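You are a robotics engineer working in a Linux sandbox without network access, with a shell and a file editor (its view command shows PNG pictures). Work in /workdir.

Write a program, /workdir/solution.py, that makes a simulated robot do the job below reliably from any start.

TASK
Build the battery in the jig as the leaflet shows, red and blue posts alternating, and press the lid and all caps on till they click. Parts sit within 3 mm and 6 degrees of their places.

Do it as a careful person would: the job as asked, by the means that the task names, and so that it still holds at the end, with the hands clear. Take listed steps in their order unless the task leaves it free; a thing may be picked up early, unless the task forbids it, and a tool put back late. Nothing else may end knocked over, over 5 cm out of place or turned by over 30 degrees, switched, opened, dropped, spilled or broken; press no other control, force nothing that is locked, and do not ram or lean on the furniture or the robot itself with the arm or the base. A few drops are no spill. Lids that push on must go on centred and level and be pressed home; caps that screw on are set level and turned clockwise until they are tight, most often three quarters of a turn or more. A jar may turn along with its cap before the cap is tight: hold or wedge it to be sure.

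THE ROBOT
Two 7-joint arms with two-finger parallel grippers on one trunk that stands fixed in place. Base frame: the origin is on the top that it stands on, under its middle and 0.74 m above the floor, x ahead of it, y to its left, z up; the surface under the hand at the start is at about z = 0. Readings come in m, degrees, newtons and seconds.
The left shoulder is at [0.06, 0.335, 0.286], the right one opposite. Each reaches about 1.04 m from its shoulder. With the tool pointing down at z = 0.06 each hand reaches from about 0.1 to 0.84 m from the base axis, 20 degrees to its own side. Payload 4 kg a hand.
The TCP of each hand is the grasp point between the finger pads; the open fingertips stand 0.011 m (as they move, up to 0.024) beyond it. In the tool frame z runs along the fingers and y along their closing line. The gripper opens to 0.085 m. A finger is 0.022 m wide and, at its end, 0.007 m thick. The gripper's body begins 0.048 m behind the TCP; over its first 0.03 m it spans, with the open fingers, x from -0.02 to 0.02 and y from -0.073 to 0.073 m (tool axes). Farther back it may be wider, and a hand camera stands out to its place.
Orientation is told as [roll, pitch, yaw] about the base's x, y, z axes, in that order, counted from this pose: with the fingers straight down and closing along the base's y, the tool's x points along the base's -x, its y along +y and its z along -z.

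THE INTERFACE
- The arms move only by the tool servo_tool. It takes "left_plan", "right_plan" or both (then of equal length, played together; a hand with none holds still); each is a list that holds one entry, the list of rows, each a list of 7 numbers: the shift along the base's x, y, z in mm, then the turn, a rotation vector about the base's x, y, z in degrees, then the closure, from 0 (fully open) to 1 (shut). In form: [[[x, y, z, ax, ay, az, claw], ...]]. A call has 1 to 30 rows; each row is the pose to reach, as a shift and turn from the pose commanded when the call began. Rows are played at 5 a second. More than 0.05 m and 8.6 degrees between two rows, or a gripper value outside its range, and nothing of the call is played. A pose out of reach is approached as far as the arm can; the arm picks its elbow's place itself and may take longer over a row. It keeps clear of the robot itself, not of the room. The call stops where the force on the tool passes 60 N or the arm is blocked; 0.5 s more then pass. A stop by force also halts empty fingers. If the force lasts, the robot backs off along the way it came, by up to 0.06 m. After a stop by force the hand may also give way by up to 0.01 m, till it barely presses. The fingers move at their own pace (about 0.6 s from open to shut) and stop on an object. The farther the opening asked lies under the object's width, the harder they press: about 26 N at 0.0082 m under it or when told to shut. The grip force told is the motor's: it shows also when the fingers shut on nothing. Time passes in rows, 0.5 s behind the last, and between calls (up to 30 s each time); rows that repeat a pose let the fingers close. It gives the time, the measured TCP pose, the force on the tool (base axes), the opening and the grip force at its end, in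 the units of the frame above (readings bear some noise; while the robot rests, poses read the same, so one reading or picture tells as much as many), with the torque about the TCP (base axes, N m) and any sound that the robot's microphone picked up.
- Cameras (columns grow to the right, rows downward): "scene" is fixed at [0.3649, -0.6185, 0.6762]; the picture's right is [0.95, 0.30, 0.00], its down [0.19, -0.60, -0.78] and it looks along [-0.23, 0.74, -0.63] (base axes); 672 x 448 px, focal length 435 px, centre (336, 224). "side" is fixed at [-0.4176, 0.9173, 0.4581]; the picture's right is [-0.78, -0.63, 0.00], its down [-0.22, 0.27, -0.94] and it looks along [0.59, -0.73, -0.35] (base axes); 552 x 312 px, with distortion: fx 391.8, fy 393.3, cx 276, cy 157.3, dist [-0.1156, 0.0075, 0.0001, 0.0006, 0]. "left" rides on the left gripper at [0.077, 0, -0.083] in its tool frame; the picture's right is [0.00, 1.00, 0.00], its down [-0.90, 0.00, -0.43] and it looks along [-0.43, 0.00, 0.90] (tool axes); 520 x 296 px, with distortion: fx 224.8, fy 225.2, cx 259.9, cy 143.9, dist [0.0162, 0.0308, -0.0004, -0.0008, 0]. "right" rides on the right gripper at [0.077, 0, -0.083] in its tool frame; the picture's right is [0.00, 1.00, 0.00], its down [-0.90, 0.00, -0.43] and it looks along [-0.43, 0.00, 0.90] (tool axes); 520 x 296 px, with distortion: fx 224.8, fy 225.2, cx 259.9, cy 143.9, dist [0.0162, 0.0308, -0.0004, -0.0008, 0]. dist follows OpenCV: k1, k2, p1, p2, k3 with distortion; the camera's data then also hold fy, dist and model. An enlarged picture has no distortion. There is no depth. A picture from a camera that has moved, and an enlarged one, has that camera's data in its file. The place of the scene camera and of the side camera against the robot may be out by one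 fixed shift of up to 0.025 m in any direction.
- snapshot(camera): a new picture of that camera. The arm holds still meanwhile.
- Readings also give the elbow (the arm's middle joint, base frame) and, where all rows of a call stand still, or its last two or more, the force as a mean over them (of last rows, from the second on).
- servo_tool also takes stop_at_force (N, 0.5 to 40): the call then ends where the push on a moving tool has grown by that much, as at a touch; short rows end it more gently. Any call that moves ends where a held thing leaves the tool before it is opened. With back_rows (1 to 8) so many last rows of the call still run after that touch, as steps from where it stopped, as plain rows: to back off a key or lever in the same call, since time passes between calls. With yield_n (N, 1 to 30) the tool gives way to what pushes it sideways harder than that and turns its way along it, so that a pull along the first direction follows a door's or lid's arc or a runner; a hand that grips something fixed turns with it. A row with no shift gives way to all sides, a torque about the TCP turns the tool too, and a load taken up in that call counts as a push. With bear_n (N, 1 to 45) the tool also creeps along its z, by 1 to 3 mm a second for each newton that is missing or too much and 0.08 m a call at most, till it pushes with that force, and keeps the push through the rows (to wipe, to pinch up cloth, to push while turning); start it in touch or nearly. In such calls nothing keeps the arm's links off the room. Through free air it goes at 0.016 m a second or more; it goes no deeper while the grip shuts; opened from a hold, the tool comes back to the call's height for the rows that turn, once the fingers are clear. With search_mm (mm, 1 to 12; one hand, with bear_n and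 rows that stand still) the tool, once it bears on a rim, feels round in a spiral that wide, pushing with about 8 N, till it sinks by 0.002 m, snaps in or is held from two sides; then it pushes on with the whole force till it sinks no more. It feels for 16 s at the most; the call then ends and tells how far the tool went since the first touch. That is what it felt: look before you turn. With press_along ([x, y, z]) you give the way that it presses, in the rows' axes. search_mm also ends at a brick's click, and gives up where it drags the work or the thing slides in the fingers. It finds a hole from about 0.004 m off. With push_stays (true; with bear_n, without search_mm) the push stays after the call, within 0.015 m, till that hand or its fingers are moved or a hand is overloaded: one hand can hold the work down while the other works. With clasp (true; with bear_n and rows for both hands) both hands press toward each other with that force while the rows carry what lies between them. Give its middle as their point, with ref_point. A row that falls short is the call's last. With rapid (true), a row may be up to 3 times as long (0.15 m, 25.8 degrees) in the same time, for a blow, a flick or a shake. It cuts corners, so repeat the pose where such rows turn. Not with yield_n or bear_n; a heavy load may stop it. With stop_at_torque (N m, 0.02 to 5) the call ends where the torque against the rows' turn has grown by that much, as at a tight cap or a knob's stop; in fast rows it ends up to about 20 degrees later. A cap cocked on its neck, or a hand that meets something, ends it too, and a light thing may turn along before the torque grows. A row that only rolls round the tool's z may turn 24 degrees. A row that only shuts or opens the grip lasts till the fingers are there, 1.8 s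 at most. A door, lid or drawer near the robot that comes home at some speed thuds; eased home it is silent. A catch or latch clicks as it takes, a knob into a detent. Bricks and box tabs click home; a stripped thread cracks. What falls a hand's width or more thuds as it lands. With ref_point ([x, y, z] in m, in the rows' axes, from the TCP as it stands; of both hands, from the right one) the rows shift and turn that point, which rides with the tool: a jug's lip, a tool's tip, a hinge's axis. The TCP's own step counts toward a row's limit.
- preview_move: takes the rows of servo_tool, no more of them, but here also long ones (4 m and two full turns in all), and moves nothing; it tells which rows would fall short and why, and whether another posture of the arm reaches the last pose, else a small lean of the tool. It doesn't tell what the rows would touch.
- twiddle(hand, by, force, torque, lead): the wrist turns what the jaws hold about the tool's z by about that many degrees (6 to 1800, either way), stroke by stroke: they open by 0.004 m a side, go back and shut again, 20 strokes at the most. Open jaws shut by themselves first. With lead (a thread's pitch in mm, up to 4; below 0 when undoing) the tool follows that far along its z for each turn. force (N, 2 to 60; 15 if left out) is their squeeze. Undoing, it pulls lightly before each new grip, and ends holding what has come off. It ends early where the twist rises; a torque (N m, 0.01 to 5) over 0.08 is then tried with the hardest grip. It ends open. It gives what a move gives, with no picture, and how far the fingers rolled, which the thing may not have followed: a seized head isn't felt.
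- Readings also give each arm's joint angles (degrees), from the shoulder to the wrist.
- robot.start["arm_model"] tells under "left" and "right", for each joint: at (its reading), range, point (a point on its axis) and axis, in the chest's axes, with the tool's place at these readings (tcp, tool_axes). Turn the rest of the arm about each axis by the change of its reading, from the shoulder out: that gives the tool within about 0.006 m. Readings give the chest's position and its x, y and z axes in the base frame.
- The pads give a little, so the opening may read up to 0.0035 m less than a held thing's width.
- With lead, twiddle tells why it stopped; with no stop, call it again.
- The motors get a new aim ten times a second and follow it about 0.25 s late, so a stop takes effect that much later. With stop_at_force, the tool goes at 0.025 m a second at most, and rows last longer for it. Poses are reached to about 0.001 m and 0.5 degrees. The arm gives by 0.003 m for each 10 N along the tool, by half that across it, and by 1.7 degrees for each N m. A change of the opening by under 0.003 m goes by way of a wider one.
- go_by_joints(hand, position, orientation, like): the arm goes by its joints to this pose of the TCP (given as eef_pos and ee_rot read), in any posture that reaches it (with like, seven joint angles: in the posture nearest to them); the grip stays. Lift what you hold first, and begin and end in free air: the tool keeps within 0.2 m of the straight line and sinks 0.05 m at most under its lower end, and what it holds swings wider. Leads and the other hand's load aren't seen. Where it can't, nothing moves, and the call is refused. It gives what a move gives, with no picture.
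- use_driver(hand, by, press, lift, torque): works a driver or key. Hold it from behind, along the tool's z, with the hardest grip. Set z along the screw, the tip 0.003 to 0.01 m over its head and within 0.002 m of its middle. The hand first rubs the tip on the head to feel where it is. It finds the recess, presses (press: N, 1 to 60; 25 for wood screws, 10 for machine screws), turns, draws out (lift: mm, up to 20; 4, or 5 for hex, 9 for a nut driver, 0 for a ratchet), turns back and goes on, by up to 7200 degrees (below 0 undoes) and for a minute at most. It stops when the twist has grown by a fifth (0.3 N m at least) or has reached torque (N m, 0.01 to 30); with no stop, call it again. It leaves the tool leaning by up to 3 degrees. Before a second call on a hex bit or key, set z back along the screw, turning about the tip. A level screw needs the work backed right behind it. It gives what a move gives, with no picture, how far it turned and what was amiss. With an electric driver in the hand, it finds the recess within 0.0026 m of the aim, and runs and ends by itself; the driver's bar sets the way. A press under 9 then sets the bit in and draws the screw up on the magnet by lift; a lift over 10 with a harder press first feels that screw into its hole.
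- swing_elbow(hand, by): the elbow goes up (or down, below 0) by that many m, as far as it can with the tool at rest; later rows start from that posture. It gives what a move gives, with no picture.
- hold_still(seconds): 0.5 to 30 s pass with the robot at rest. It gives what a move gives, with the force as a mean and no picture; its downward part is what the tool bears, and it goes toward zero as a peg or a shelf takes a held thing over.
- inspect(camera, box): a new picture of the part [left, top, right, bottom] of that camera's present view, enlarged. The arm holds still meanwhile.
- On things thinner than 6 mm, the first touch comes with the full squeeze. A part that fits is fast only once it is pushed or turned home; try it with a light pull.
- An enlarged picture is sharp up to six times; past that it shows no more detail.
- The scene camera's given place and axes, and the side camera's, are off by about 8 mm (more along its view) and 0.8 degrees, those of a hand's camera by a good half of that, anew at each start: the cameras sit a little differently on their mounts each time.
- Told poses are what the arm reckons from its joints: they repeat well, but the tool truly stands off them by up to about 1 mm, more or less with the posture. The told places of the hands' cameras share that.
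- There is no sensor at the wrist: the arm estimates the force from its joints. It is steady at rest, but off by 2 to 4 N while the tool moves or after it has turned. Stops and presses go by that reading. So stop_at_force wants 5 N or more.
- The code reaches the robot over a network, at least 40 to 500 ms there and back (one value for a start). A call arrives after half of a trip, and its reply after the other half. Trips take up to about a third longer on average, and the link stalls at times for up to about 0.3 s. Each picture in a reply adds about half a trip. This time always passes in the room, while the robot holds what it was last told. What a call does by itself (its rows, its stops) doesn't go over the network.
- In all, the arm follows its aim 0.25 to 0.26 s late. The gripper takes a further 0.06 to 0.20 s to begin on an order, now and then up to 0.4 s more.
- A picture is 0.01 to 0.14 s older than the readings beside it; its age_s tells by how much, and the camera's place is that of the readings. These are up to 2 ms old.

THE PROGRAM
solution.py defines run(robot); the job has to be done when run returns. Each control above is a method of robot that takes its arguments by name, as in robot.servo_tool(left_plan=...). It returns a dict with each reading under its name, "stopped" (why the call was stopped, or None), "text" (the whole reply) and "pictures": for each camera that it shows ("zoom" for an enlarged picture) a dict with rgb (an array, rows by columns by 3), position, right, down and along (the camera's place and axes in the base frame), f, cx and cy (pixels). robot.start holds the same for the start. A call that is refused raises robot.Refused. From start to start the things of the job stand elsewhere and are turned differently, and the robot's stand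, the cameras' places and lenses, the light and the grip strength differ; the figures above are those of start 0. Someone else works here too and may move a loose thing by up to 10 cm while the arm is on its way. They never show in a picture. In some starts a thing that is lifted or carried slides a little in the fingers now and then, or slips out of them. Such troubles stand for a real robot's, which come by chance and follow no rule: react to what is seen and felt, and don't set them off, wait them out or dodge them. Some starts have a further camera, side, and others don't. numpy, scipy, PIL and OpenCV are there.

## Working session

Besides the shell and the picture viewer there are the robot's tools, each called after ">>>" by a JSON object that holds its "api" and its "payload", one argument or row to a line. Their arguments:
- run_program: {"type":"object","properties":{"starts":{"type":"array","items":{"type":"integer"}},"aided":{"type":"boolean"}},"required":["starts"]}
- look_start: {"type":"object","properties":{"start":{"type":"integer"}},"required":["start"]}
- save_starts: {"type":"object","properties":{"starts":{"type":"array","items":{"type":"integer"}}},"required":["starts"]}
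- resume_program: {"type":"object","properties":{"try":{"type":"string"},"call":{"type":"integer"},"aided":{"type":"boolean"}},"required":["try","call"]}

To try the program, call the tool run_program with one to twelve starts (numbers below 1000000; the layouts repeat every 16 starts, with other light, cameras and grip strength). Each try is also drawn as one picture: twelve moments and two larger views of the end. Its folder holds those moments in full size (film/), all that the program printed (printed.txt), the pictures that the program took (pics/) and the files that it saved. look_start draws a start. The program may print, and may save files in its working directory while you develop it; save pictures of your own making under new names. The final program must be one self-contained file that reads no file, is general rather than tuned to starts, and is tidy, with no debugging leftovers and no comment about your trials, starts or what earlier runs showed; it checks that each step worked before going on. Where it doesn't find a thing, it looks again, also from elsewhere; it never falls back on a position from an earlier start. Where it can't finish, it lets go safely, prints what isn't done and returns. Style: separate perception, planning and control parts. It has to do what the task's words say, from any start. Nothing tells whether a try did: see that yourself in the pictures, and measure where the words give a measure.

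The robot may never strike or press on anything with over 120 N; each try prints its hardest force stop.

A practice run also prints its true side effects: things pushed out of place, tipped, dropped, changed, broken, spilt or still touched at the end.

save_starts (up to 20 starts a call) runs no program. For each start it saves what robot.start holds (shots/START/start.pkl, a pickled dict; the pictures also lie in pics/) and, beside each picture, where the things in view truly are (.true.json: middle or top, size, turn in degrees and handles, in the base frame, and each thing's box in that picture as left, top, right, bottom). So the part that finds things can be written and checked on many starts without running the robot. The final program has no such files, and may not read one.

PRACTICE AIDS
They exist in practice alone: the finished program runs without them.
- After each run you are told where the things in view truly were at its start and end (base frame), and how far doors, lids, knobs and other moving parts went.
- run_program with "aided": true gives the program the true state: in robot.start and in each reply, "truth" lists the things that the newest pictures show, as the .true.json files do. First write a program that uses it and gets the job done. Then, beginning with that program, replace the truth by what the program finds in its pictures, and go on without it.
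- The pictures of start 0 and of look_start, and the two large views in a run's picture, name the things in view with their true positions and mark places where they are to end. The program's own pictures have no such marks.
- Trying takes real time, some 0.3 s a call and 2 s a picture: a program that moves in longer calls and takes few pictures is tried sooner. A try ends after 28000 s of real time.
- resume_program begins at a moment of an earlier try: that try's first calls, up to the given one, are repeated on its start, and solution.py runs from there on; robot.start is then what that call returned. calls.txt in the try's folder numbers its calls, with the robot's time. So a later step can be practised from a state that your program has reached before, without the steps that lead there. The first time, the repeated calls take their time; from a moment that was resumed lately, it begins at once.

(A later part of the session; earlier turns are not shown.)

```bash
cd /workdir && sed -n 860,1290p solution.py
```

```text
    view.rgb, view.robot = np.percentile([other.rgb for other in views], 70, axis=0), NOTHING
    tried = np.array(list(itertools.product(range(-20, 21, 5), range(-20, 21, 5), (-12, 0, 12)))) * MM
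    found = best_fit(pads(width), moved(view.tool, tried @ view.pose[:3, :3].T), [view], NOTHING, 5 * MM,
                     freedom=spread(20, 20, 20, 0.01, 0.01, 0.01), about=view.tool)
    view.camera.mount[:3] = -(inverse(view.tool) @ found.pose)[:3, 3]
    return found.support


def set_up_camera(views, width):
    """Sets a camera's colours and place from its wide views. Tells whether that worked."""
    if len(views) < 3:
        return False
    balance_colours(views)
    return mount_by_fingers(views, width) > 0.6


# ---- Finding the fixtures in wide views ---------------------------------------------------------------

class Overhead:
    """The bench as if seen from straight above, put together from wide views."""

    CELL = 3 * MM

    def __init__(self, views):
        self.views = views
        self.grid = np.stack(np.meshgrid(np.arange(-32, 224), np.arange(-320, 320), 0, indexing='ij'),
                             -1)[:, :, 0] * self.CELL

    def mean(self, height, measure):
        points, total, count = self.grid + height * UP, 0.0, 1.0
        for view in self.views:
            seen = view.clear_at(view.project(points))
            total, count = total + measure(view.colours(points)) * seen, count + seen
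        return total / count

    def patch(self, tint, height, size):
        """The middle of the largest patch of a colour."""
        strength = cv2.GaussianBlur(self.mean(height, lambda rgb: tint_of(rgb, tint) > TINTED) ** 3,
                                    (0, 0), size / self.CELL)
        return self.grid.reshape(-1, 3)[strength.argmax()]

    def edges(self, height):
        """Edges at that height, as complex numbers whose angle is twice the edge's direction."""
        def measure(rgb):
            light = np.log(rgb + 20)
            square = ((cv2.Sobel(light, -1, 0, 1) * 1j - cv2.Sobel(light, -1, 1, 0)) ** 2).sum(-1)
            return square / (np.abs(square) + 0.08)
        return self.mean(height, measure)

    def places(self, shape, jig, boxes):
        """The poses near the jig and square to it at which a shape's top edges best meet those beside the boxes."""
        s = shape.samples
        s = s[(np.abs(s[:, 5]) < 0.01) & (np.maximum(s[:, 8], s[:, 11]) > 0.3)]
        heights = s[:, 2].round(3)
        points = self.grid.reshape(-1, 3)
        free = ~np.any([blocked(points, points + UP, piece[None]) for piece in boxes], 0).reshape(self.grid.shape[:2])
        spectra = {height: fft2((self.edges(height) * free).astype(np.complex64)) for height in set(heights)}
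        found = []
        for yaw in heading(jig) + np.arange(0, 360, 90):
            cells = np.rint(apply(turn('z', yaw), s[:, :3]) / self.CELL).astype(int)
            directions = ((s[:, 3] + 1j * s[:, 4]) * np.exp(1j * np.radians(yaw))) ** 2
            product = 0
            for height, spectrum in spectra.items():
                template = np.zeros_like(spectrum)
                np.add.at(template, tuple(cells[heights == height, :2].T), directions[heights == height])
                product = product + spectrum * fft2(template).conj()
            scores = ifft2(product).real.ravel() / len(s) * (norm(points - jig[:3, 3]) < 0.45)
            found += [Fit(level(points[k], yaw), scores[k]) for k in np.argsort(scores)[-40:]]
        return distinct(sorted(found, key=lambda place: -place.support), 6,
                        lambda a, b: distance(a.pose, b.pose) < 0.02 and turn_between(a.pose, b.pose) < 8)


def distinct(items, count, alike):
    """The first so many items of which no two are alike."""
    kept = []
    for item in items:
        if len(kept) < count and not any(alike(item, other) for other in kept):
            kept.append(item)
    return kept


def find_case(views):
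    """The green case, to a few mm."""
    middle = Overhead(views).patch('green', 0.07, 0.03)
    poses = [level(middle, yaw) for yaw in range(-90, 90, 10)]
    return best_fit(CASE.shape, poses, views, MAST, 0.02, freedom=spread(30, 30, 5, 0.05, 0.05, 20))


def find_tray(kind, views, jig, boxes):
    """The fit of a tray. Its support is a blend of those in the overhead picture and in the views."""
    fits = [(place, fit(kind.shape, place.pose, views, boxes, 6 * MM, ON_BENCH))
            for place in Overhead(views).places(kind.shape, jig, boxes)]
    return max((Fit(found.pose, (3 * place.support + found.support) / 4) for place, found in fits),
               key=lambda found: found.support)


def label_to_front(pose, views, boxes):
    """The case's pose, turned so that the wall with the red and the blue mark is its front."""
    def evidence(case):
        votes = [0.0]
        for view, tint in itertools.product(views, CASE.marks):
            point = case.mark(tint)[None]
            if angle_between(view.eye - point[0], -case.pose[:3, 0]) < 82 and view.shows(point, boxes)[0]:
                colour = view.colours(point[None])
                votes.append((tint_of(colour, tint) - tint_of(colour, 'green')).item())
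        return np.mean(votes)
    return max((Thing(CASE, pose @ turn('z', yaw)) for yaw in (0, 180)), key=evidence).pose


# ---- Finding the parts by their colours ---------------------------------------------------------------

@dataclass(eq=False)
class Spot:
    """A place where the rays to patches of one colour meet."""

    tint: str
    point: np.ndarray
    votes: float


def patches(view, tint, known):
    """The pixels of each patch of a colour that none of the known things accounts for."""
    mask = view.mask(tint)
    for thing in known:
        if angle_between(thing.middle - view.eye, view.pose[:3, 2]) < 60:
            rim_width = 1 + round(1.5 * MM / view.pixel_size(thing.middle))
            for solid in thing.kind.shape.solids:
                if solid.tint == tint:
                    hull = cv2.convexHull(np.rint(view.project(apply(thing.pose, solid.vertices))).astype(np.int32))
                    cv2.polylines(cv2.fillConvexPoly(mask, hull, 0), [hull], True, 0, 2 * rim_width)
    count, labels, stats, _ = cv2.connectedComponentsWithStats(mask)
    return [np.argwhere(labels == k)[:, ::-1] for k in range(1, count) if stats[k, cv2.CC_STAT_AREA] > 7]


def meeting(eyes_a, rays_a, eyes_b, rays_b):
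    """Where pairs of rays come closest, and by how much they miss each other."""
    cosine = (rays_a * rays_b).sum(1)
    on_a, on_b = ((rays * (eyes_b - eyes_a)).sum(1) for rays in (rays_a, rays_b))
    sine2 = np.maximum(1 - cosine ** 2, 1e-9)
    a = eyes_a + ((on_a - cosine * on_b) / sine2)[:, None] * rays_a
    b = eyes_b + ((cosine * on_a - on_b) / sine2)[:, None] * rays_b
    return (a + b) / 2, np.where(sine2 > 0.02, norm(a - b), np.inf)


def find_spots(views, tint, known, least=1.55):
    """Spots of a colour, as large as a cap or, if dark, a lid; those on which most views agree come first."""
    scale, (smallest, largest) = (3, (5000, 30000)) if tint in SHADES else (1, (50, 2500))
    screens = np.concatenate([MAST[2:]] + [thing.boxes() for thing in known if thing.kind is LEAFLET])
    sightings = np.array([np.r_[view.eye, view.rays(pixels.mean(0)[None])[0], len(pixels) / view.focal ** 2]
                          for view in views for pixels in patches(view, tint, known)
                          if view.clear_at(pixels).mean() > 0.6]).reshape(-1, 7)
    sightings = sightings[sightings[:, 5] < -0.3]
    floor = sightings[:, :3] - sightings[:, 3:6] * (sightings[:, 2:3] - 0.012) / sightings[:, 5:6]
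    free = ~blocked(floor, sightings[:, :3], screens).any(0)
    eyes, rays, sizes = np.split(sightings[free], [3, 6], axis=1)
    first, second = np.triu_indices(len(rays), 1)
    points, miss = meeting(eyes[first], rays[first], eyes[second], rays[second])
    points = np.r_[points[(miss < 7 * MM * scale) & (points[:, 2] > -0.008) & (points[:, 2] < 0.15)], floor[free]]
    ways = points[:, None] - eyes
    areas = sizes[:, 0] * (norm(ways) / MM) ** 2
    votes = np.maximum(1 - (norm(np.cross(ways, rays)) / (8 * MM * scale)) ** 2, 0)
    votes *= (areas > smallest) & (areas < largest)
    spots = []
    while votes.size and votes.sum(1).max() > least:
        k = votes.sum(1).argmax()
        across = (np.eye(3) - rays[:, :, None] * rays[:, None]) * votes[k, :, None, None]
        pull = np.linalg.solve(across.sum(0) + 0.01 * np.eye(3), np.einsum('nij,nj->i', across, ways[k]))
        spots.append(Spot(tint, points[k] - pull, votes[k].sum()))
        votes[:, votes[k] > 0] = 0
    return spots


def marked_poses(kind, red, blue):
    """The poses that put a kind's red and blue marks on two points, the upright one first."""
    def axes(a, b):
        return frame((a + b) / 2, pointing(b - a, UP))

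    marks = [np.multiply(kind.marks[tint], MM) for tint in ('red', 'blue')]
    if abs(norm(blue - red) - norm(marks[1] - marks[0])) > 7 * MM:
        return []
    poses = axes(red, blue) @ turn('z', sorted(range(-180, 180, 15), key=abs)) @ inverse(axes(*marks))
    return [pose for pose in poses if kind.lowest(pose) > -0.2 * kind.shape.radius]


def find_marked(kind, views, known, boxes):
    """The fits of the things of a kind that have a red and a blue mark, the best first."""
    fits = []
    for red, blue in itertools.product(*[find_spots(views, tint, known) for tint in ('red', 'blue')]):
        if poses := marked_poses(kind, red.point, blue.point):
            near = [view for view in views if view.clear_at(view.project((red.point + blue.point) / 2))]
            if kind is not LEAFLET:
                fits.append(best_fit(kind.shape, poses, near or views, boxes, 6 * MM))
            elif abs(red.point[2] + blue.point[2] - 2 * kind.marks['red'][2] * MM) < 0.025:
                pose = level(poses[0][:3, 3] * [1, 1, 0], heading(poses[0]))
                fits.append(fit(kind.shape, pose, views, boxes, 8 * MM, ON_BENCH))
    fits = sorted((found for found in fits if found.support > 0.66), key=lambda found: -found.support)
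    return distinct(fits, kind.count, lambda a, b: distance(a.pose, b.pose) < 0.015)


def lying_poses(kind, spot):
    """The poses at rest that put one of a kind's marks under a spot."""
    turns = (turn('z', np.arange(0, 360, 10))[:, None] @ kind.rests).reshape(-1, 4, 4)[:, :3, :3]
    poses = frame(spot.point - 2 * MM * UP - turns @ kind.marks[spot.tint] * MM, turns)
    return [pose for pose in poses if kind.lowest(pose) > -0.01]


def overturned_poses(spot, views, boxes):
    """The pose, if there is one, in which the lid's inside makes a dark spot."""
    yaw, tilt, about = np.mgrid[0:180:10, -60:61:20, 0:91:90].reshape(3, -1)
    turns = turn('z', yaw) @ turn('x', 180 + tilt) @ turn('z', about)
    poses = frame(spot.point) @ turns @ frame(np.multiply(LID.marks['dark'], -MM))
    poses = [moved(pose, max(-LID.lowest(pose), 0) * UP) for pose in poses if LID.lowest(pose) > -0.04]
    pose = best_fit(LID.shape, poses, views, boxes, 0.02, 8).pose
    inside = apply(pose, np.mgrid[-40:41:10, -70:71:10, 0:1].T[0] * MM)
    return [pose] if np.mean([tint_of(view.colours(inside), 'dark') > TINTED for view in views]) > 0.7 else []


def find_large(kinds, spot, views, bench):
    """The kind of large part that fits the close views of a spot best, however it lies, and its fit."""
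    reds, blues, darks = ([other for other in find_spots(views, tint, bench.in_sight())
                           if norm(other.point - spot.point) < 0.15] for tint in ('red', 'blue', 'dark'))
    choices = [(kind, marked_poses(kind, red.point, blue.point)) for kind in kinds for red in reds for blue in blues]
    choices += [(kind, lying_poses(kind, other)) for kind in kinds for other in reds + blues]
    choices += [(LID, overturned_poses(other, views, bench.boxes())) for other in darks if spot.tint == 'dark']
    return max(((kind, best_fit(kind.shape, poses, views, bench.boxes(), 6 * MM)) for kind, poses in choices if poses),
               key=lambda found: found[1].support, default=(None, Fit(None, 0.0)))


def outline(view, spot, known, boxes):
    """Rows of a direction across the line of sight and how far the patch at the spot reaches that way."""
    sight, pixel = spot.point - view.eye, view.pixel_size(spot.point)
    found = patches(view, spot.tint, known)
    near = [(norm(pixels - view.project(spot.point)) * pixel < 14 * MM).sum() for pixels in found]
    if max(near, default=0) * (pixel / MM) ** 2 < 40:
        return np.zeros((0, 4))
    rays = view.rays(found[np.argmax(near)])
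    points = rays * (sight @ sight / (rays @ sight))[:, None] - sight
    directions = ALL_ROUND[:, :3, 0] @ pointing(sight, view.pose[:3, 0]).T
    farthest = points[(points @ directions.T).argmax(0)]
    free = view.shows(spot.point + farthest + 3 * MM * directions - 0.02 * unit(sight), boxes)
    return np.c_[directions, (farthest * directions).sum(1)][free]


def outlined_poses(kind, point, outlines):
    """The poses of a small part that explain its outlines best; each of them may be shifted a little."""
    directions, extents = np.split(np.concatenate(outlines), [3], axis=1)
    slopes = np.c_[directions, block_diag(*[rows[:, :3] for rows in outlines])]
    solver = np.linalg.solve(slopes.T @ slopes + np.diag([0.01] * 3 + [1.0] * 3 * len(outlines)), slopes.T)
    yaw, pitch, roll = np.mgrid[0:360:15, 0:181:15, 0:1 if kind.round else 180:15].reshape(3, -1)
    turns = (turn('z', yaw) @ turn('y', pitch) @ turn('x', roll))[:, :3, :3]
    vertices = turns @ kind.shape.vertices.T
    misses = extents.T - (directions @ vertices).max(2)
    shifts = misses @ solver.T
    sunk = np.maximum(-(point[2] + shifts[:, 2] + vertices[:, 2].min(1)) - 3 * MM, 0)
    order = np.argsort(np.abs(misses - shifts @ slopes.T).mean(1) + 0.2 * sunk)
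    best = distinct(order[:300], 4, lambda a, b: np.abs(misses[a] - misses[b]).mean() < 0.3 * MM)
    return list(frame(point + shifts[best, :3], turns[best]))


def find_small(kinds, spot, views, bench):
    """The kind of small part that fits the close views of a spot best, and its fit."""
    known, boxes = bench.in_sight(), bench.boxes()
    nearby = [other for other in find_spots(views, spot.tint, known) if norm(other.point - spot.point) < 0.02]
    spot = max(nearby + [spot], key=lambda other: other.votes)
    outlines = [rows for view in views if len(rows := outline(view, spot, known, boxes)) > 8]
    choices = list(itertools.combinations(outlines, 2)) + [outlines] * (len(outlines) > 2)
    return max(((kind, fit(kind.shape, pose, views, boxes, 3 * MM, backdrop=bench.backdrop(kind)))
                for kind in kinds for choice in choices for pose in outlined_poses(kind, spot.point, choice)),
               key=lambda found: found[1].support, default=(None, Fit(None, 0.0)))


def settled(kind, pose):
    """The pose made truly level, and set on the bench, where it is nearly so."""
    if kind.round and abs(pose[2, 2]) < 0.99:
        pose = pose @ turn('z', np.degrees(np.arctan2(-pose[2, 1], -pose[2, 0])))
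    ups = np.concatenate([(pose @ kind.spins)[:, :3, :3] @ rest[2, :3] for rest in kind.rests])
    up = ups[ups[:, 2].argmax()]
    if angle_between(up, UP) < np.degrees(1.8 * MM / min(kind.shape.radius, 0.06)):
        middle = frame(apply(pose, kind.shape.middle))
        pose = middle @ motion(np.r_[0, 0, 0, np.cross(up, UP)]) @ inverse(middle) @ pose
    lowest = kind.lowest(pose)
    return moved(pose, -lowest * UP) if lowest < 2.5 * MM else pose


# ======================================================================================================
# Planning
# ======================================================================================================

class Chain:
    """One arm with its elbow at the top. Its own hand does not enter the guard round its column.

    A posture lists azimuth, shoulder, elbow, twist, bend and roll.
    """

    UPPER, FORE, HAND = 0.4208, 0.3143, 0.3095
    LOW = np.array([-165, 2, 15, -120, 12, -184])
    HIGH = np.array([165, 115, 142, 120, 112, 184])
    PACE = np.array([30, 30, 40, 45, 45, 45])

    def __init__(self, shoulder):
        self.shoulder = shoulder
        self.outward = np.sign(shoulder[1])
        self.column, self.guard = (placed(frame(shoulder * [1, 1, 0]), boxes) for boxes in (COLUMN, COLUMN_GUARD))
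        stations = itertools.product(range(-112, 113, 14), (0.22, 0.32, 0.42, 0.52, 0.62), (0.16, 0.25, 0.35), (0, 25),
                                     range(-150, 151, 60))
        lattice = self.hovering(*np.array(list(stations)).T)
        self.viewpoints = lattice[self.slack(self.posture(lattice)) > 10]

    def hovering(self, azimuth, radius, height, lean=0.0, roll=0.0):
        """Tool poses round the arm's base; without a roll the camera is on the outer side."""
        return (frame(self.shoulder * [1, 1, 0]) @ turn('z', azimuth) @ shift(radius, 0, height)
                @ turn('z', roll) @ turn('x', 180) @ turn('y', lean))

    def parked(self, roll=0.0):
        return self.hovering(60 * self.outward, 0.46, 0.35, roll=roll)

    def posture(self, tool, near_roll=0.0):
        wrist = tool[..., :3, 3] - self.HAND * tool[..., :3, 2] - self.shoulder
        fold = (norm(wrist) ** 2 - self.UPPER ** 2 - self.FORE ** 2) / (2 * self.UPPER * self.FORE)
        elbow = np.arccos(np.clip(fold, -1, 1))
        shoulder = (np.arctan2(norm(wrist[..., :2]), wrist[..., 2])
                    - np.arctan2(self.FORE * np.sin(elbow), self.UPPER + self.FORE * np.cos(elbow)))
        azimuth = np.arctan2(wrist[..., 1], wrist[..., 0])
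        hand = turn('y', -np.degrees(shoulder + elbow)) @ turn('z', -np.degrees(azimuth)) @ tool
        twist = np.arctan2(hand[..., 1, 2], hand[..., 0, 2])
        bend = np.arccos(np.clip(hand[..., 2, 2], -1, 1))
        roll = np.radians(near_roll + wrap(np.degrees(np.arctan2(-hand[..., 2, 1], hand[..., 2, 0])) - near_roll))
        return np.degrees(np.stack([azimuth, shoulder, elbow, twist, bend, roll], -1))

    def forward(self, posture):
        """The elbow's place and the tool's pose."""
        azimuth, shoulder, elbow, twist, bend, roll = np.moveaxis(posture, -1, 0)
        upper = frame(self.shoulder) @ turn('z', azimuth) @ turn('y', shoulder) @ shift(z=self.UPPER)
        fore = upper @ turn('y', elbow) @ shift(z=self.FORE)
        tool = fore @ turn('z', twist) @ turn('y', bend) @ shift(z=self.HAND) @ turn('z', roll + 180)
        return upper[..., :3, 3], tool

    def slack(self, posture):
        return np.minimum(posture - self.LOW, self.HIGH - posture).min(-1)

    def seconds(self, a, b):
        return norm((a - b) / self.PACE)

    def links(self, elbow, tool):
        wrist = tool[..., :3, 3] - self.HAND * tool[..., :3, 2]
        return together(rod(self.shoulder, elbow, 0.06), rod(elbow, wrist, 0.052))

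    def body(self, tool, hand, elbow=None):
        elbow = self.forward(self.posture(tool))[0] if elbow is None else elbow
        return np.concatenate([self.column, self.links(elbow, tool), placed(tool, hand)])


class Space:
    """The room that one arm has among the obstacles, with its posture and the poses at which it has failed."""

    ROOMY = 0.035
    CRUISE = (0.07, 0.14)

    def __init__(self, chain, obstacles, hazards, now, shunned):
        self.chain, self.obstacles, self.hazards, self.now, self.shunned = chain, obstacles, hazards, now, shunned

    def clearance(self, tools, hand, far, slack=0.0):
        """How far the arm keeps from everything at each tool pose; below zero where it cannot be."""
        postures = self.chain.posture(tools)
        hand = placed(tools, hand)
        links = self.chain.links(self.chain.forward(postures)[0], tools)
        least = np.where(self.chain.slack(postures) > slack, bounds(hand)[0][..., 2].min(1), -1.0)
        able = least > 0
        least[able] = np.minimum(gaps(hand[able], np.concatenate([self.obstacles, self.chain.guard]), far),
                                 gaps(links[able], self.obstacles, far))
        return least

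    def shunning(self, tools):
        """For each tool pose a cost for the arm's failures near it."""
        failed = np.reshape(self.shunned, (-1, 1, 4, 4))
        return 8 * np.maximum(1 - distance(tools, failed) / 0.1 - turn_between(tools, failed) / 30, 0).sum(0)

    def leg(self, a, b, step):
        return self.chain.forward(np.linspace(a, b, int(np.abs(b - a).max() / step) + 3))[1]

    def leg_cost(self, a, b, hand, allowed):
        tools = self.leg(a, b, 2.0)[1:-1]
        clear = self.clearance(tools, hand, self.ROOMY, -np.inf)
        if clear.min() < allowed:
            return np.inf
        boxes = placed(tools, hand)
        height, load = bounds(boxes)[0][..., 2].min(1), boxes[:, len(OPEN_HAND):]
        risk = 25 * (1 - clear / self.ROOMY) ** 2 + 8 * np.maximum(1 - height / self.CRUISE[0], 0)
        if load.size:
            risk += 30 * np.maximum(height - self.CRUISE[1], 0) + 6 * (gaps(load, self.hazards, MM) < 0)
        return 0.2 + self.chain.seconds(a, b) * (1 + risk.mean())

    def waypoints(self, posture):
        """Postures over one end of a way, and high ones all round the arm's base."""
        chain, end = self.chain, self.chain.forward(posture)[1]
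        away = unit((end[:3, 3] - chain.shoulder) * [1, 1, 0])
        poses = [moved(end, up * UP + out * away)
                 for up in (0.0, 0.04, 0.09, 0.16, 0.26) for out in (-0.07, 0.0, 0.07) if up or out]
        poses += [end @ shift(z=-back) for back in (0.05, 0.11, 0.17)]
        for radius, height in ((0.32, 0.2), (0.33, 0.25), (0.38, 0.36)):
            poses += list(chain.hovering(np.arange(-100, 101, 25), radius, height, roll=-posture[5]))
        postures = chain.posture(np.array(poses), posture[5])
        return postures[chain.slack(postures) > min(chain.slack(posture) - 3, 0)]

    def explore(self, ends, hand, allowed):
        """Postures along some clear way between two, found by growing a tree from each; none if these do not meet."""
        chain, random, trees = self.chain, np.random.default_rng(0), [[[end]] for end in ends]
        for _ in range(1500):
            aim = trees[0][random.integers(len(trees[0]))][-1] + random.normal(0, random.uniform(3, 50), 6)
            aim = np.clip(aim, chain.LOW, chain.HIGH)
            for tree in trees:
                branch = tree[chain.seconds(np.array([branch[-1] for branch in tree]), aim).argmin()]
                postures = np.linspace(branch[-1], aim, int(np.abs(aim - branch[-1]).max() / 0.7) + 3)
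                wanted = np.minimum(allowed + 0.01 * chain.seconds(postures, branch[0]), 0.008)
                clear = self.clearance(chain.forward(postures)[1], hand, 0.01, -np.inf) > wanted
                aim = postures[-1 if clear.all() else int(0.7 * clear.argmin())]
                tree.append([*branch, aim])
            if clear.all():
                return np.array(trees[0][-1][1:] + trees[1][-1][1:])
            trees.reverse()
        return np.zeros((0, 6))

    def cheapest(self, nodes, hand, allowed):
        """The best way from the first posture to the second by way of the others, or None."""
        costs = 0.2 + self.chain.seconds(nodes[:, None], nodes[None])
        known = set()
        while True:
            total, towards = dijkstra(costs, indices=1, return_predecessors=True)
            if not np.isfinite(total[0]):
                return None
            legs = [(0, towards[0])]
```

```bash
cd /workdir && sed -n 1290,1780p solution.py
```

```text
            legs = [(0, towards[0])]
            while legs[-1][1] != 1:
                legs.append((legs[-1][1], towards[legs[-1][1]]))
            if known.issuperset(legs):
                return np.concatenate([self.leg(nodes[a], nodes[b], 0.15) for a, b in legs])
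            for a, b in set(legs) - known:
                costs[a, b] = costs[b, a] = self.leg_cost(nodes[a], nodes[b], hand, allowed)
                known |= {(a, b), (b, a)}

    def route(self, goal, hand):
        """Closely spaced tool poses along a clear way, or None."""
        ends = [self.now, self.chain.posture(goal)]
        nodes = np.concatenate([ends, *map(self.waypoints, ends)])
        clear = self.clearance(self.chain.forward(nodes)[1], hand, self.ROOMY, -np.inf)
        allowed = np.clip(clear[:2].min() - MM, -0.02, 0)
        nodes = nodes[(clear > 0) | (np.arange(len(nodes)) < 2)]
        way = self.cheapest(nodes, hand, allowed)
        if way is None and clear[:2].min() > allowed:
            return self.cheapest(np.concatenate([nodes, self.explore(ends, hand, allowed)]), hand, allowed)
        return way


# ---- Where to look from -------------------------------------------------------------------------------

@dataclass(eq=False)
class Target:
    """A place that is to be seen from several sides; a camera that is named is to be turned well between views.

    A lead is a target at a coloured spot, which may belong to a part of some kinds.
    """

    point: np.ndarray
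    radius: float
    wanted: int = 3
    camera: Camera = None
    spot: Spot = None
    kinds: list = None
    views: list = field(default_factory=list)

    def worth(self, camera, lenses):
        sight = lenses[:, :3, 3] - self.point
        novelty = np.full(len(lenses), float(self.camera in (None, camera)))
        for view in self.views:
            novelty = np.minimum(novelty, turn_between(lenses, view.pose) / 110 if self.camera
                                 else angle_between(sight, view.eye - self.point) / 35)
        return (novelty > 0.45) * (angle_between(sight, UP) < 55) * (novelty * np.minimum(0.33 / norm(sight), 1)) ** 2


def best_viewpoint(space, camera, targets, boxes):
    """The value and the tool pose of the arm's best next view, and the targets that it shows."""
    chain, points = space.chain, np.array([target.point for target in targets])
    tools, lenses = chain.viewpoints, camera.lens(chain.viewpoints)
    pixels, depth = camera.pixels(tools, points)
    margin = (np.array([target.radius for target in targets]) * 0.8 * camera.focal / depth)[..., None]
    gains = np.stack([target.worth(camera, lenses) for target in targets], 1)
    gains *= space.shunning(tools)[:, None] == 0
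    gains *= ((pixels > margin) & (pixels < camera.size * [1, 0.72] - margin)).all(-1)
    efforts = 4 + chain.seconds(chain.posture(tools), space.now)
    probes = (points[:, None] + np.array([[0, 0, 8], [7, 0, 4], [-7, 0, 4], [0, 7, 4], [0, -7, 4]]) * MM).reshape(-1, 3)
    best = (0.0, None, [])
    for tried, k in enumerate(np.argsort(-gains.sum(1) / efforts)):
        if gains[k].sum() / efforts[k] <= best[0] * (1 + tried / 200):
            break
        hiding = np.concatenate([boxes, chain.body(tools[k], FINGERS)])
        share = 1 - blocked(probes, lenses[k, :3, 3], hiding).any(0).reshape(len(points), -1).mean(1)
        gain = gains[k] * (share > 0.7) * share ** 5
        if gain.sum() / efforts[k] > best[0] and space.clearance(tools[[k]], OPEN_HAND, 0.03)[0] > 0.02:
            best = (gain.sum() / efforts[k], tools[k], [t for t, g in zip(targets, gain) if g > 0.3 * gain.max()])
    return best


# ---- How to hold a part, and where to take it ---------------------------------------------------------

BACK = shift(z=-0.05)
HOVER, LEAST_LIFT = 0.02, 0.006
SPARES = np.array([6, 4.5, 3, 1.5]) * MM


@dataclass
class Grips:
    """Ways to hold a part: the tool's poses in the part's frame, with the fingers' widths and the costs."""

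    poses: np.ndarray
    widths: np.ndarray
    costs: np.ndarray = 0.0


@functools.cache
def grips_for(kind, step=15):
    """The grips that put enough of the pads on a part and keep the rest of the hand off it."""
    spin, lean, flip, side, depth = np.array(list(itertools.product(
        range(0, 15, step) if kind.round else [0], range(-180, 180, step), [0] if len(kind.spins) > 1 else [0, 180],
        (0, -4, 4, -8, 8), (-1, 1, 3.5, 8)))).T
    found = []
    for pinch in kind.pinches:
        tip = fingertip(pinch.width)
        tools = turn('y', 180 + lean) @ turn('z', flip) @ shift(side * MM, 0, depth * MM - tip)
        patch = np.mgrid[-1:1:9j, 0:1, -1:1:15j].reshape(3, -1).T * [pinch.patch[0], 0, pinch.patch[1]] * MM
        x, _, z = ((patch - tools[:, None, :3, 3]) @ tools[:, :3, :3]).T
        covered = ((np.abs(x) < 10 * MM) & (z < tip - 0.5 * MM)).mean(0)
        tools = turn('z', spin) @ pinch.pose @ tools
        hands = placed(tools @ shift(z=1.5 * MM), hand_boxes(pinch.width + 5 * MM, 0.0))
        good = (covered > 0.3) & (gaps(hands, kind.boxes, MM) > 0)
        costs = pinch.cost - 4 * np.log(covered + 1e-9) + 0.05 * np.abs(side)
        found.append((tools[good], np.full(good.sum(), pinch.width), costs[good]))
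    return Grips(*map(np.concatenate, zip(*found)))


def pokes(point, leans):
    """The ways to set the shut fingertips down on a point."""
    yaw, lean, roll = np.array(list(itertools.product(range(0, 360, 15), leans, range(0, 360, 90)))).T
    tools = turn('z', yaw) @ turn('x', 180 + lean) @ turn('z', roll)
    touching = np.sign(-tools[:, 2, :3].round(3)) * [8 * MM, 7 * MM, fingertip(0)]
    return Grips(moved(tools @ frame(-touching), point + MM * UP), np.zeros(len(tools)), lean / 5)


def finger_spare(space, tool, width):
    """How far the fingers can open on each side of a part."""
    clear = space.clearance(np.array([tool] * len(SPARES)), hand_boxes(width, SPARES), 1.5 * MM)
    return SPARES[np.argmax(clear > clear[-1] - 0.2 * MM)]


def slight_change(space, planned, tool, width):
    """Whether a corrected tool pose is near the planned one and still leaves room for the wrist."""
    room = space.clearance(np.array([tool, tool @ BACK]), hand_boxes(width, 0.0)[len(FINGERS):], MM, -5)
    return distance(planned, tool) < 7 * MM and turn_between(planned, tool) < 8 and room.min() > -4 * MM


def needed_lift(kind, pose):
    return LEAST_LIFT if kind.lowest(pose) < MM else kind.rise + HOVER


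def free_lift(space, tool, hand, part):
    """How far the hand is to take a part straight up."""
    lifts = np.linspace(needed_lift(part.kind, part.pose), part.kind.rise + HOVER, 6)
    clear = space.clearance(moved(tool, lifts[:, None] * UP), hand, 6 * MM)
    return lifts[np.argmin(np.r_[clear > clear[0] - 0.5 * MM, False]) - 1]


def rate(space, kind, pose, grips):
    """For each grip the cost of taking or leaving a part at a pose, and the tool's best pose for that."""
    chain, every = space.chain, pose @ kind.spins[:, None] @ grips.poses
    spin, grip = np.nonzero(every[..., 2, 2] < -0.2)
    for retreat, lift in ((np.eye(4), 0), (BACK, 0), (np.eye(4), needed_lift(kind, pose))):
        free = space.clearance(moved(every[spin, grip] @ retreat, lift * UP),
                               hand_boxes(grips.widths, SPARES[-1])[grip], 0.1 * MM) > 0
        spin, grip = spin[free], grip[free]
    tools, wide = every[spin, grip], hand_boxes(grips.widths, SPARES[1])[grip]
    postures, hands = chain.posture(tools), placed(tools, wide)
    overhang = norm((apply(pose, kind.shape.middle) - (tools @ shift(z=0.02))[:, :3, 3])[:, :2])
    costs = np.full(every.shape[:2], np.inf)
    costs[spin, grip] = (
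        1.2 * (angle_between(tools[:, :3, 2], -UP) / 45) ** 2
        + (angle_between(tools[:, :3, 2] - 0.6 * tools[:, :3, 0], -UP) / 65) ** 4
        + 3 * np.maximum(1 - chain.slack(postures) / 12, 0) ** 2
        + 0.08 * chain.seconds(postures, space.now)
        + 2.5 * (gaps(hands[:, :len(FINGERS)], space.obstacles, 0.1 * MM) < 0)
        + 2 * (1 - gaps(hands[:, len(FINGERS):], space.obstacles, 0.008) / 0.008)
        + 2 * (1 - gaps(hands[:, -1:], space.obstacles, 0.04) / 0.04) ** 2
        + 4 * (1 - gaps(hands, chain.guard, 0.008) / 0.008) ** 2
        + 0.3 * np.maximum(-chain.outward * postures[:, 0] - 115, 0)
        + 300 * np.maximum(overhang - 0.015, 0)
        + space.shunning(tools))
    return costs.min(0), every[costs.argmin(0), np.arange(len(grips.poses))]


def roomy_places(kind, bench, spaces):
    """Places of the bench where a part can be set down, by either arm or both."""
    known = np.array(bench.haunts)
    x, y = np.mgrid[0.1:0.5:0.02, known[:, 1].min():known[:, 1].max():0.02].reshape(2, -1)
    points = np.c_[x, y, 0 * x]
    obstacles = np.concatenate([spaces[0].obstacles, spaces[0].chain.column])
    funnel = together(rod(points, points + 0.03 * UP, 0.0), rod(points + 0.13 * UP, points + 0.2 * UP, 0.06))
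    room = np.minimum(gaps(funnel[:, :1], obstacles, 0.07), gaps(funnel[:, 1:], obstacles, 0.07))
    awkward = np.array([np.maximum(np.abs(norm((points - space.chain.shoulder)[:, :2]) - 0.4) - 0.08, 0) ** 2
                        for space in spaces])
    best = {np.argmax(room - cost) for cost in (*awkward, awkward.max(0))}
    return [points[k] for k in sorted(best) if room[k] > kind.shape.radius / 2]


def resting_poses(kind, bench, spaces):
    """The poses in which a part can be set down for a new grip."""
    poses = np.array([level(point + 4 * MM * UP, yaw) @ rest
                      for point in roomy_places(kind, bench, spaces) for rest in kind.rests
                      for yaw in ([0] if kind.round and abs(rest[2, 2]) > 0.9 else range(0, 360, 45))])
    poses = poses.reshape(-1, 4, 4)
    return poses[gaps(placed(poses, kind.boxes), spaces[0].obstacles, 4 * MM) > 3 * MM]


@dataclass
class Move:
    """One arm's next visit: the tool's pose there, and the fingers' width on the part."""

    cost: float
    arm: int = None
    tool: np.ndarray = None
    width: float = None
    part: Thing = None


def best_move(spaces, part, grips, onward=lambda space, grips: 0.0):
    """The cheapest grip on a part as it lies, given what the grips of an arm will cost from then on."""
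    moves = [Move(np.inf)]
    for arm, space in enumerate(spaces):
        costs, tools = rate(space, part.kind, part.pose, grips)
        able = np.isfinite(costs)
        if able.any():
            costs, widths = (costs + grips.costs)[able], grips.widths[able]
            costs += onward(space, Grips(grips.poses[able], widths))
            moves.append(Move(costs.min(), arm, tools[able][costs.argmin()], widths[costs.argmin()], part))
    return min(moves, key=lambda move: move.cost)


def best_press(spaces, part):
    """The cheapest way to press a part home, at the first of its buttons that a hand gets at."""
    moves = [best_move(spaces, part, pokes(np.multiply(button, MM), (0, 10, 20))) for button in part.kind.buttons]
    return min(moves, key=lambda move: move.cost == np.inf)


def ranked_slides(spaces, part):
    """The shifts by which a part is free to slide, each with a cost for how cramped the part then lies."""
    obstacles = np.concatenate([spaces[0].obstacles, spaces[0].chain.column])
    for slide in 0.04 * ALL_ROUND[:, :3, 0]:
        poses = moved(part.pose, np.linspace(0, 1, 5)[:, None] * slide + 2 * MM * UP)
        clear = gaps(placed(poses, part.kind.boxes), obstacles, 0.1 * MM)
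        if clear.min() > clear[0] - MM:
            end = part.middle + slide
            room = sum(gaps(rod(end + up * UP, end + (up + MM) * UP, 0.0)[None, None], obstacles, 0.04 + up / 2)[0]
                       for up in (0, 0.04, 0.1))
            grip = best_move(spaces, Thing(part.kind, moved(part.pose, slide)), grips_for(part.kind))
            yield slide, min(grip.cost, 25) - 150 * room


def best_drag(spaces, part):
    """The cheapest way to slide a part towards the open under a fingertip: the move, and the shift."""
    top = np.r_[part.middle[:2], 2 * part.middle[2] - part.kind.lowest(part.pose)]
    offers = [(Move(np.inf), None)]
    for ahead, (slide, cramped) in itertools.product((0, 4, 8), ranked_slides(spaces, part)):
        ways = pokes(top + ahead * MM * unit(slide), range(0, 79, 6))
        for arm, space in enumerate(spaces):
            able = np.ones(len(ways.poses), bool)
            for retreat, share in itertools.product((np.eye(4), BACK), (0, 0.5, 1)):
                able[able] = space.clearance(moved(ways.poses[able] @ retreat, share * slide), SHUT_HAND, MM) > 0
            seconds = space.chain.seconds(space.chain.posture(ways.poses), space.now)
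            costs = np.where(able, ways.costs + seconds + space.shunning(ways.poses) + cramped + 3 * ahead, np.inf)
            offers.append((Move(costs.min(), arm, ways.poses[costs.argmin()], 0.0, part), slide))
    return min(offers, key=lambda offer: offer[0].cost)


class Ways:
    """The cheapest ways to bring parts of a kind to the first of some poses, if need be by way of the others."""

    NEW_GRIP = 3.0

    def __init__(self, kind, poses, spaces):
        self.kind, self.poses, self.remaining = kind, poses, np.zeros(1)
        if len(poses) > 1:
            grips = grips_for(kind)
            tables = np.array([[rate(space, kind, pose, grips)[0] for space in spaces] for pose in poses])
            carries = np.array([(table + tables + grips.costs).min((1, 2)) for table in tables])
            self.remaining = dijkstra(carries + self.NEW_GRIP, indices=0)

    def onward(self, space, grips):
        return np.min([rate(space, self.kind, pose, grips)[0] + remaining
                       for pose, remaining in zip(self.poses, self.remaining) if np.isfinite(remaining)], axis=0)

    def places(self, space, hold, width):
        """For a held part and each pose: the cost of leaving it there, the pose's number, and the tool's pose."""
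        grip = Grips(inverse(hold)[None], np.array([width]))
        offers = []
        for k, pose in enumerate(self.poses):
            (cost,), (tool,) = rate(space, self.kind, moved(pose, 2 * MM * UP), grip)
            offers.append((cost + self.remaining[k], k, moved(tool, -2 * MM * UP)))
        return offers


# ======================================================================================================
# Control
# ======================================================================================================

FINGERS_DOWN = np.diag([-1.0, 1.0, -1.0])
EMPTY = 1.2 * MM
CLICKS = {'snap': 1, 'click': 1, 'pop': -1}


class Trouble(Exception):
    """A step did not go as planned."""


class Lost(Trouble):
    """A part is not where it was believed to be."""

    def __init__(self, part, how):
        super().__init__(f'a {part.kind.name} {how}')
        self.part = part


class Arm:
    """The motions and readings of one arm. Its strain is how far the commanded place lies beyond the measured one."""

    def __init__(self, robot, side):
        self.robot, self.side = robot, side
        axes = robot.start['arm_model'][side]['point']
        self.chain = Chain(np.add(robot.start['chest position'], [*axes[0][:2], axes[1][2]]))
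        self.opening = OPEN
        self.load, self.hold = None, None
        self.shunned, self.clicks = [], 0
        self.read(robot.start)
        self.camera = Camera(robot.start['pictures'][side], self.tool)

    def read(self, reply):
        position, angles, elbow, self.joints, self.force, self.width = (
            reply[f'{self.side}_{name}']
            for name in ('eef_pos', 'ee_rot', 'elbow', 'joint angles', 'ft_force', 'grip_width'))
        self.tool = frame(position, Rotation.from_euler('xyz', angles, degrees=True).as_matrix() @ FINGERS_DOWN)
        self.elbow, self.strain = np.array(elbow), np.zeros(3)
        self.clicks += sum(value * str(reply.get('heard')).count(sound) for sound, value in CLICKS.items())
        return reply

    @property
    def posture(self):
        return self.chain.posture(self.tool, self.chain.outward * self.joints[6] / 2)

    def hand(self):
        """The boxes of the hand and of what it holds, in the tool's frame."""
        boxes = hand_boxes(min(self.width, OPEN), 0.0)
        return np.concatenate([boxes, placed(self.hold, self.load.kind.boxes)]) if self.load else boxes

    def body(self, pieces=None):
        return self.chain.body(self.tool, self.hand()[:pieces], self.elbow)

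    def play(self, poses, **options):
        turns = Rotation.from_matrix(poses[:, :3, :3] @ self.tool[:3, :3].T).as_rotvec(degrees=True)
        closure = max(1 - self.opening / OPEN, 0)
        rows = np.c_[(poses[:, :3, 3] - self.tool[:3, 3] - self.strain) / MM, turns, np.full(len(poses), closure)]
        try:
            reply = self.read(self.robot.servo_tool(**{f'{self.side}_plan': [rows.tolist()]}, **options))
        except self.robot.Refused as refusal:
            raise Trouble(f'the {self.side} arm did not move: {refusal}') from refusal
        if 'stop_at_force' in options and not reply['stopped'] and norm(self.force) > 10:
            self.strain = poses[-1, :3, 3] - self.tool[:3, 3]
        if self.load and 'left the tool' in str(reply['stopped']):
            self.read(self.robot.hold_still(seconds=0.5))
        if self.load:
            self.load.pose = self.tool @ self.hold
            if self.width < EMPTY:
                part, self.load = self.load, None
                raise Lost(part, 'has slipped out of the fingers')
        return reply

    def follow(self, way):
        """Moves along closely spaced poses, with a gentle start and end."""
        stride = 0.035 if self.load else 0.044
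        effort = np.r_[0, np.cumsum(np.maximum(distance(way[1:], way[:-1]) / stride,
                                               turn_between(way[1:], way[:-1]) / 7.5) + 1e-9)]
        ends = np.linspace(0, effort[-1], int(effort[-1] / 22) + 2)
        for first, last in zip(ends, ends[1:]):
            count = int(last - first) + 1
            marks = first + (last - first) * np.r_[(np.arange(count) + 0.5) / count, 1, 1]
            reply = self.play(way[np.minimum(np.searchsorted(effort, marks), len(way) - 1)])
            if reply['stopped'] or 'out of reach' in reply['text']:
                raise Trouble(f"the {self.side} arm was held up: {reply['stopped'] or 'out of reach'}")
            if last < ends[-1]:
                self.raise_elbow()

    def glide(self, pose):
        self.follow(between(self.tool, pose, np.linspace(0, 1, 200)))

    def feel(self, *poses, force=6.0, then_down=0.0):
        """Moves slowly through some poses, and on downwards more slowly still. Tells whether a touch ended that."""
        rows = []
        for a, b in zip((self.tool, *poses), poses):
            count = min(int(distance(a, b) / (5 * MM) + turn_between(a, b) / 4) + 1, 16 // len(poses))
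            rows += list(between(a, b, np.arange(1, count + 1) / count))
        last = rows[-1] if rows else self.tool
        rows += [moved(last, -down * UP) for down in np.linspace(0, then_down, int(then_down / (1.6 * MM)) + 2)[1:]]
        reply = self.play(np.array(rows), stop_at_force=force)
        if 'out of reach' in reply['text']:
            raise Trouble(f'the {self.side} arm cannot reach that far')
        return bool(reply['stopped'])

    def push(self, force):
        """Bears down, from a touch, so slowly that the force (N) is hardly overshot."""
        depths = np.linspace(0, 0.012 + 0.4 * MM * force, 31)[1:, None]
        self.play(moved(self.tool, -depths * UP), stop_at_force=min(force, 40))

    def feel_round(self, force):
        """Bears down and feels round for the hole or the post."""
        self.play(np.array([self.tool] * 3), bear_n=force, search_mm=4, press_along=[0, 0, -1])

    def set_fingers(self, opening):
        self.opening = opening
        self.play(np.array([self.tool] * 2))

    def let_go(self, opening):
        self.load = None
        self.set_fingers(opening)

    def set_down(self):
        """Lowers what the hand holds till it bears, lets go of it and draws back."""
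        while not self.feel(moved(self.tool, -0.06 * UP)):
            if self.tool[2, 3] < 0:
                raise Trouble('there is nothing to set the part down on')
        self.let_go(self.width + 0.015)
        self.glide(self.tool @ BACK @ BACK)

    def raise_elbow(self, beyond=30):
        """Brings the elbow back to the top where it has wandered."""
        if abs(self.joints[2]) > beyond and self.posture[1] > 8:
            with contextlib.suppress(self.robot.Refused):
                self.read(self.robot.swing_elbow(hand=self.side, by=0.3))

    def unwind(self, pose):
        """Goes by the joints to the standard posture for a pose."""
        posture, sense = self.chain.posture(pose), self.chain.outward
        like = np.insert(posture * [-sense, 1, 1, sense, 1, sense], 2, 0.0)
        angles = Rotation.from_matrix(pose[:3, :3] @ FINGERS_DOWN).as_euler('xyz', degrees=True)
        self.read(self.robot.go_by_joints(hand=self.side, position=pose[:3, 3].tolist(),
                                          orientation=angles.tolist(), like=like.tolist()))

    def picture(self, point=None, radius=None):
        """The hand camera's whole view, or the part of it round a point."""
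        half = middle = self.camera.size / 2
        if point is not None:
            (pixel,), (depth,) = self.camera.pixels(self.tool, point[None])
            ratio = norm(point - self.camera.lens(self.tool)[:3, 3]) / depth
            half = middle * np.clip(radius * ratio * self.camera.focal / depth / middle[1], 1 / 6, 1)
            middle = np.clip(pixel, half, self.camera.size - half)
        corners = np.rint(np.r_[middle - half, middle + half]).astype(int)
        return self.robot.inspect(camera=self.side, box=corners.tolist())['pictures']['zoom']


class Pilot:
    """Moves the two arms round the things on the bench and round each other."""

    HIGH = 0.36

    def __init__(self, robot, bench):
        self.robot, self.bench = robot, bench
        self.arms = [Arm(robot, 'left'), Arm(robot, 'right')]
        self.busy = self.arms[0]

    @property
    def clicks(self):
        """How many parts have been heard to click home and not to come loose again."""
        return sum(arm.clicks for arm in self.arms)

    def other(self, arm):
        return self.arms[arm is self.arms[0]]

    def space(self, arm, *without, parked=True):
        """The arm's room, with the other arm parked or as it stands."""
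        other = self.other(arm)
        berth = other.chain.parked()
        body = other.chain.body(berth, OPEN_HAND) if parked and distance(other.tool, berth) > 0.01 else other.body()
        obstacles = np.concatenate([self.bench.boxes(arm.load, other.load, *without), self.bench.fence(), body])
        return Space(arm.chain, obstacles, self.bench.hazards(), arm.posture, arm.shunned)

    def spaces(self, *without):
        return [self.space(arm, *without) for arm in self.arms]

    def get_ready(self):
        """Raises the hands, drawing in an outstretched arm, and brings the arms into the standard posture."""
        for arm in self.arms:
            inward = unit((arm.chain.shoulder - arm.tool[:3, 3]) * [1, 1, 0]) * (arm.posture[2] < 60)
            if (rise := self.HIGH - arm.tool[2, 3]) > 0:
                with contextlib.suppress(Trouble):
                    arm.glide(moved(arm.tool, rise * (UP + inward)))
            if arm.joints[1] > 0:
                arm.raise_elbow()
        for arm in self.arms:
            for most_roll in (120, 60, 0):
                if abs(arm.joints[2]) > 30 or arm.chain.slack(arm.posture) < 0:
                    with contextlib.suppress(self.robot.Refused):
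                        arm.unwind(arm.chain.parked(-arm.chain.outward * np.clip(arm.joints[6], -most_roll, most_roll)))

    def go(self, arm, goal):
        for last_try in (False, True):
            way = self.space(arm, parked=False).route(goal, arm.hand())
            if way is None and arm.tool[2, 3] < self.HIGH / 2:
                arm.feel(arm.tool @ BACK)
            if way is None:
                raise Trouble(f'the {arm.side} arm finds no way')
            try:
                arm.follow(way)
                return arm.raise_elbow()
            except Trouble as trouble:
                if last_try or 'out of reach' not in str(trouble):
                    raise
                arm.raise_elbow(beyond=5)
```

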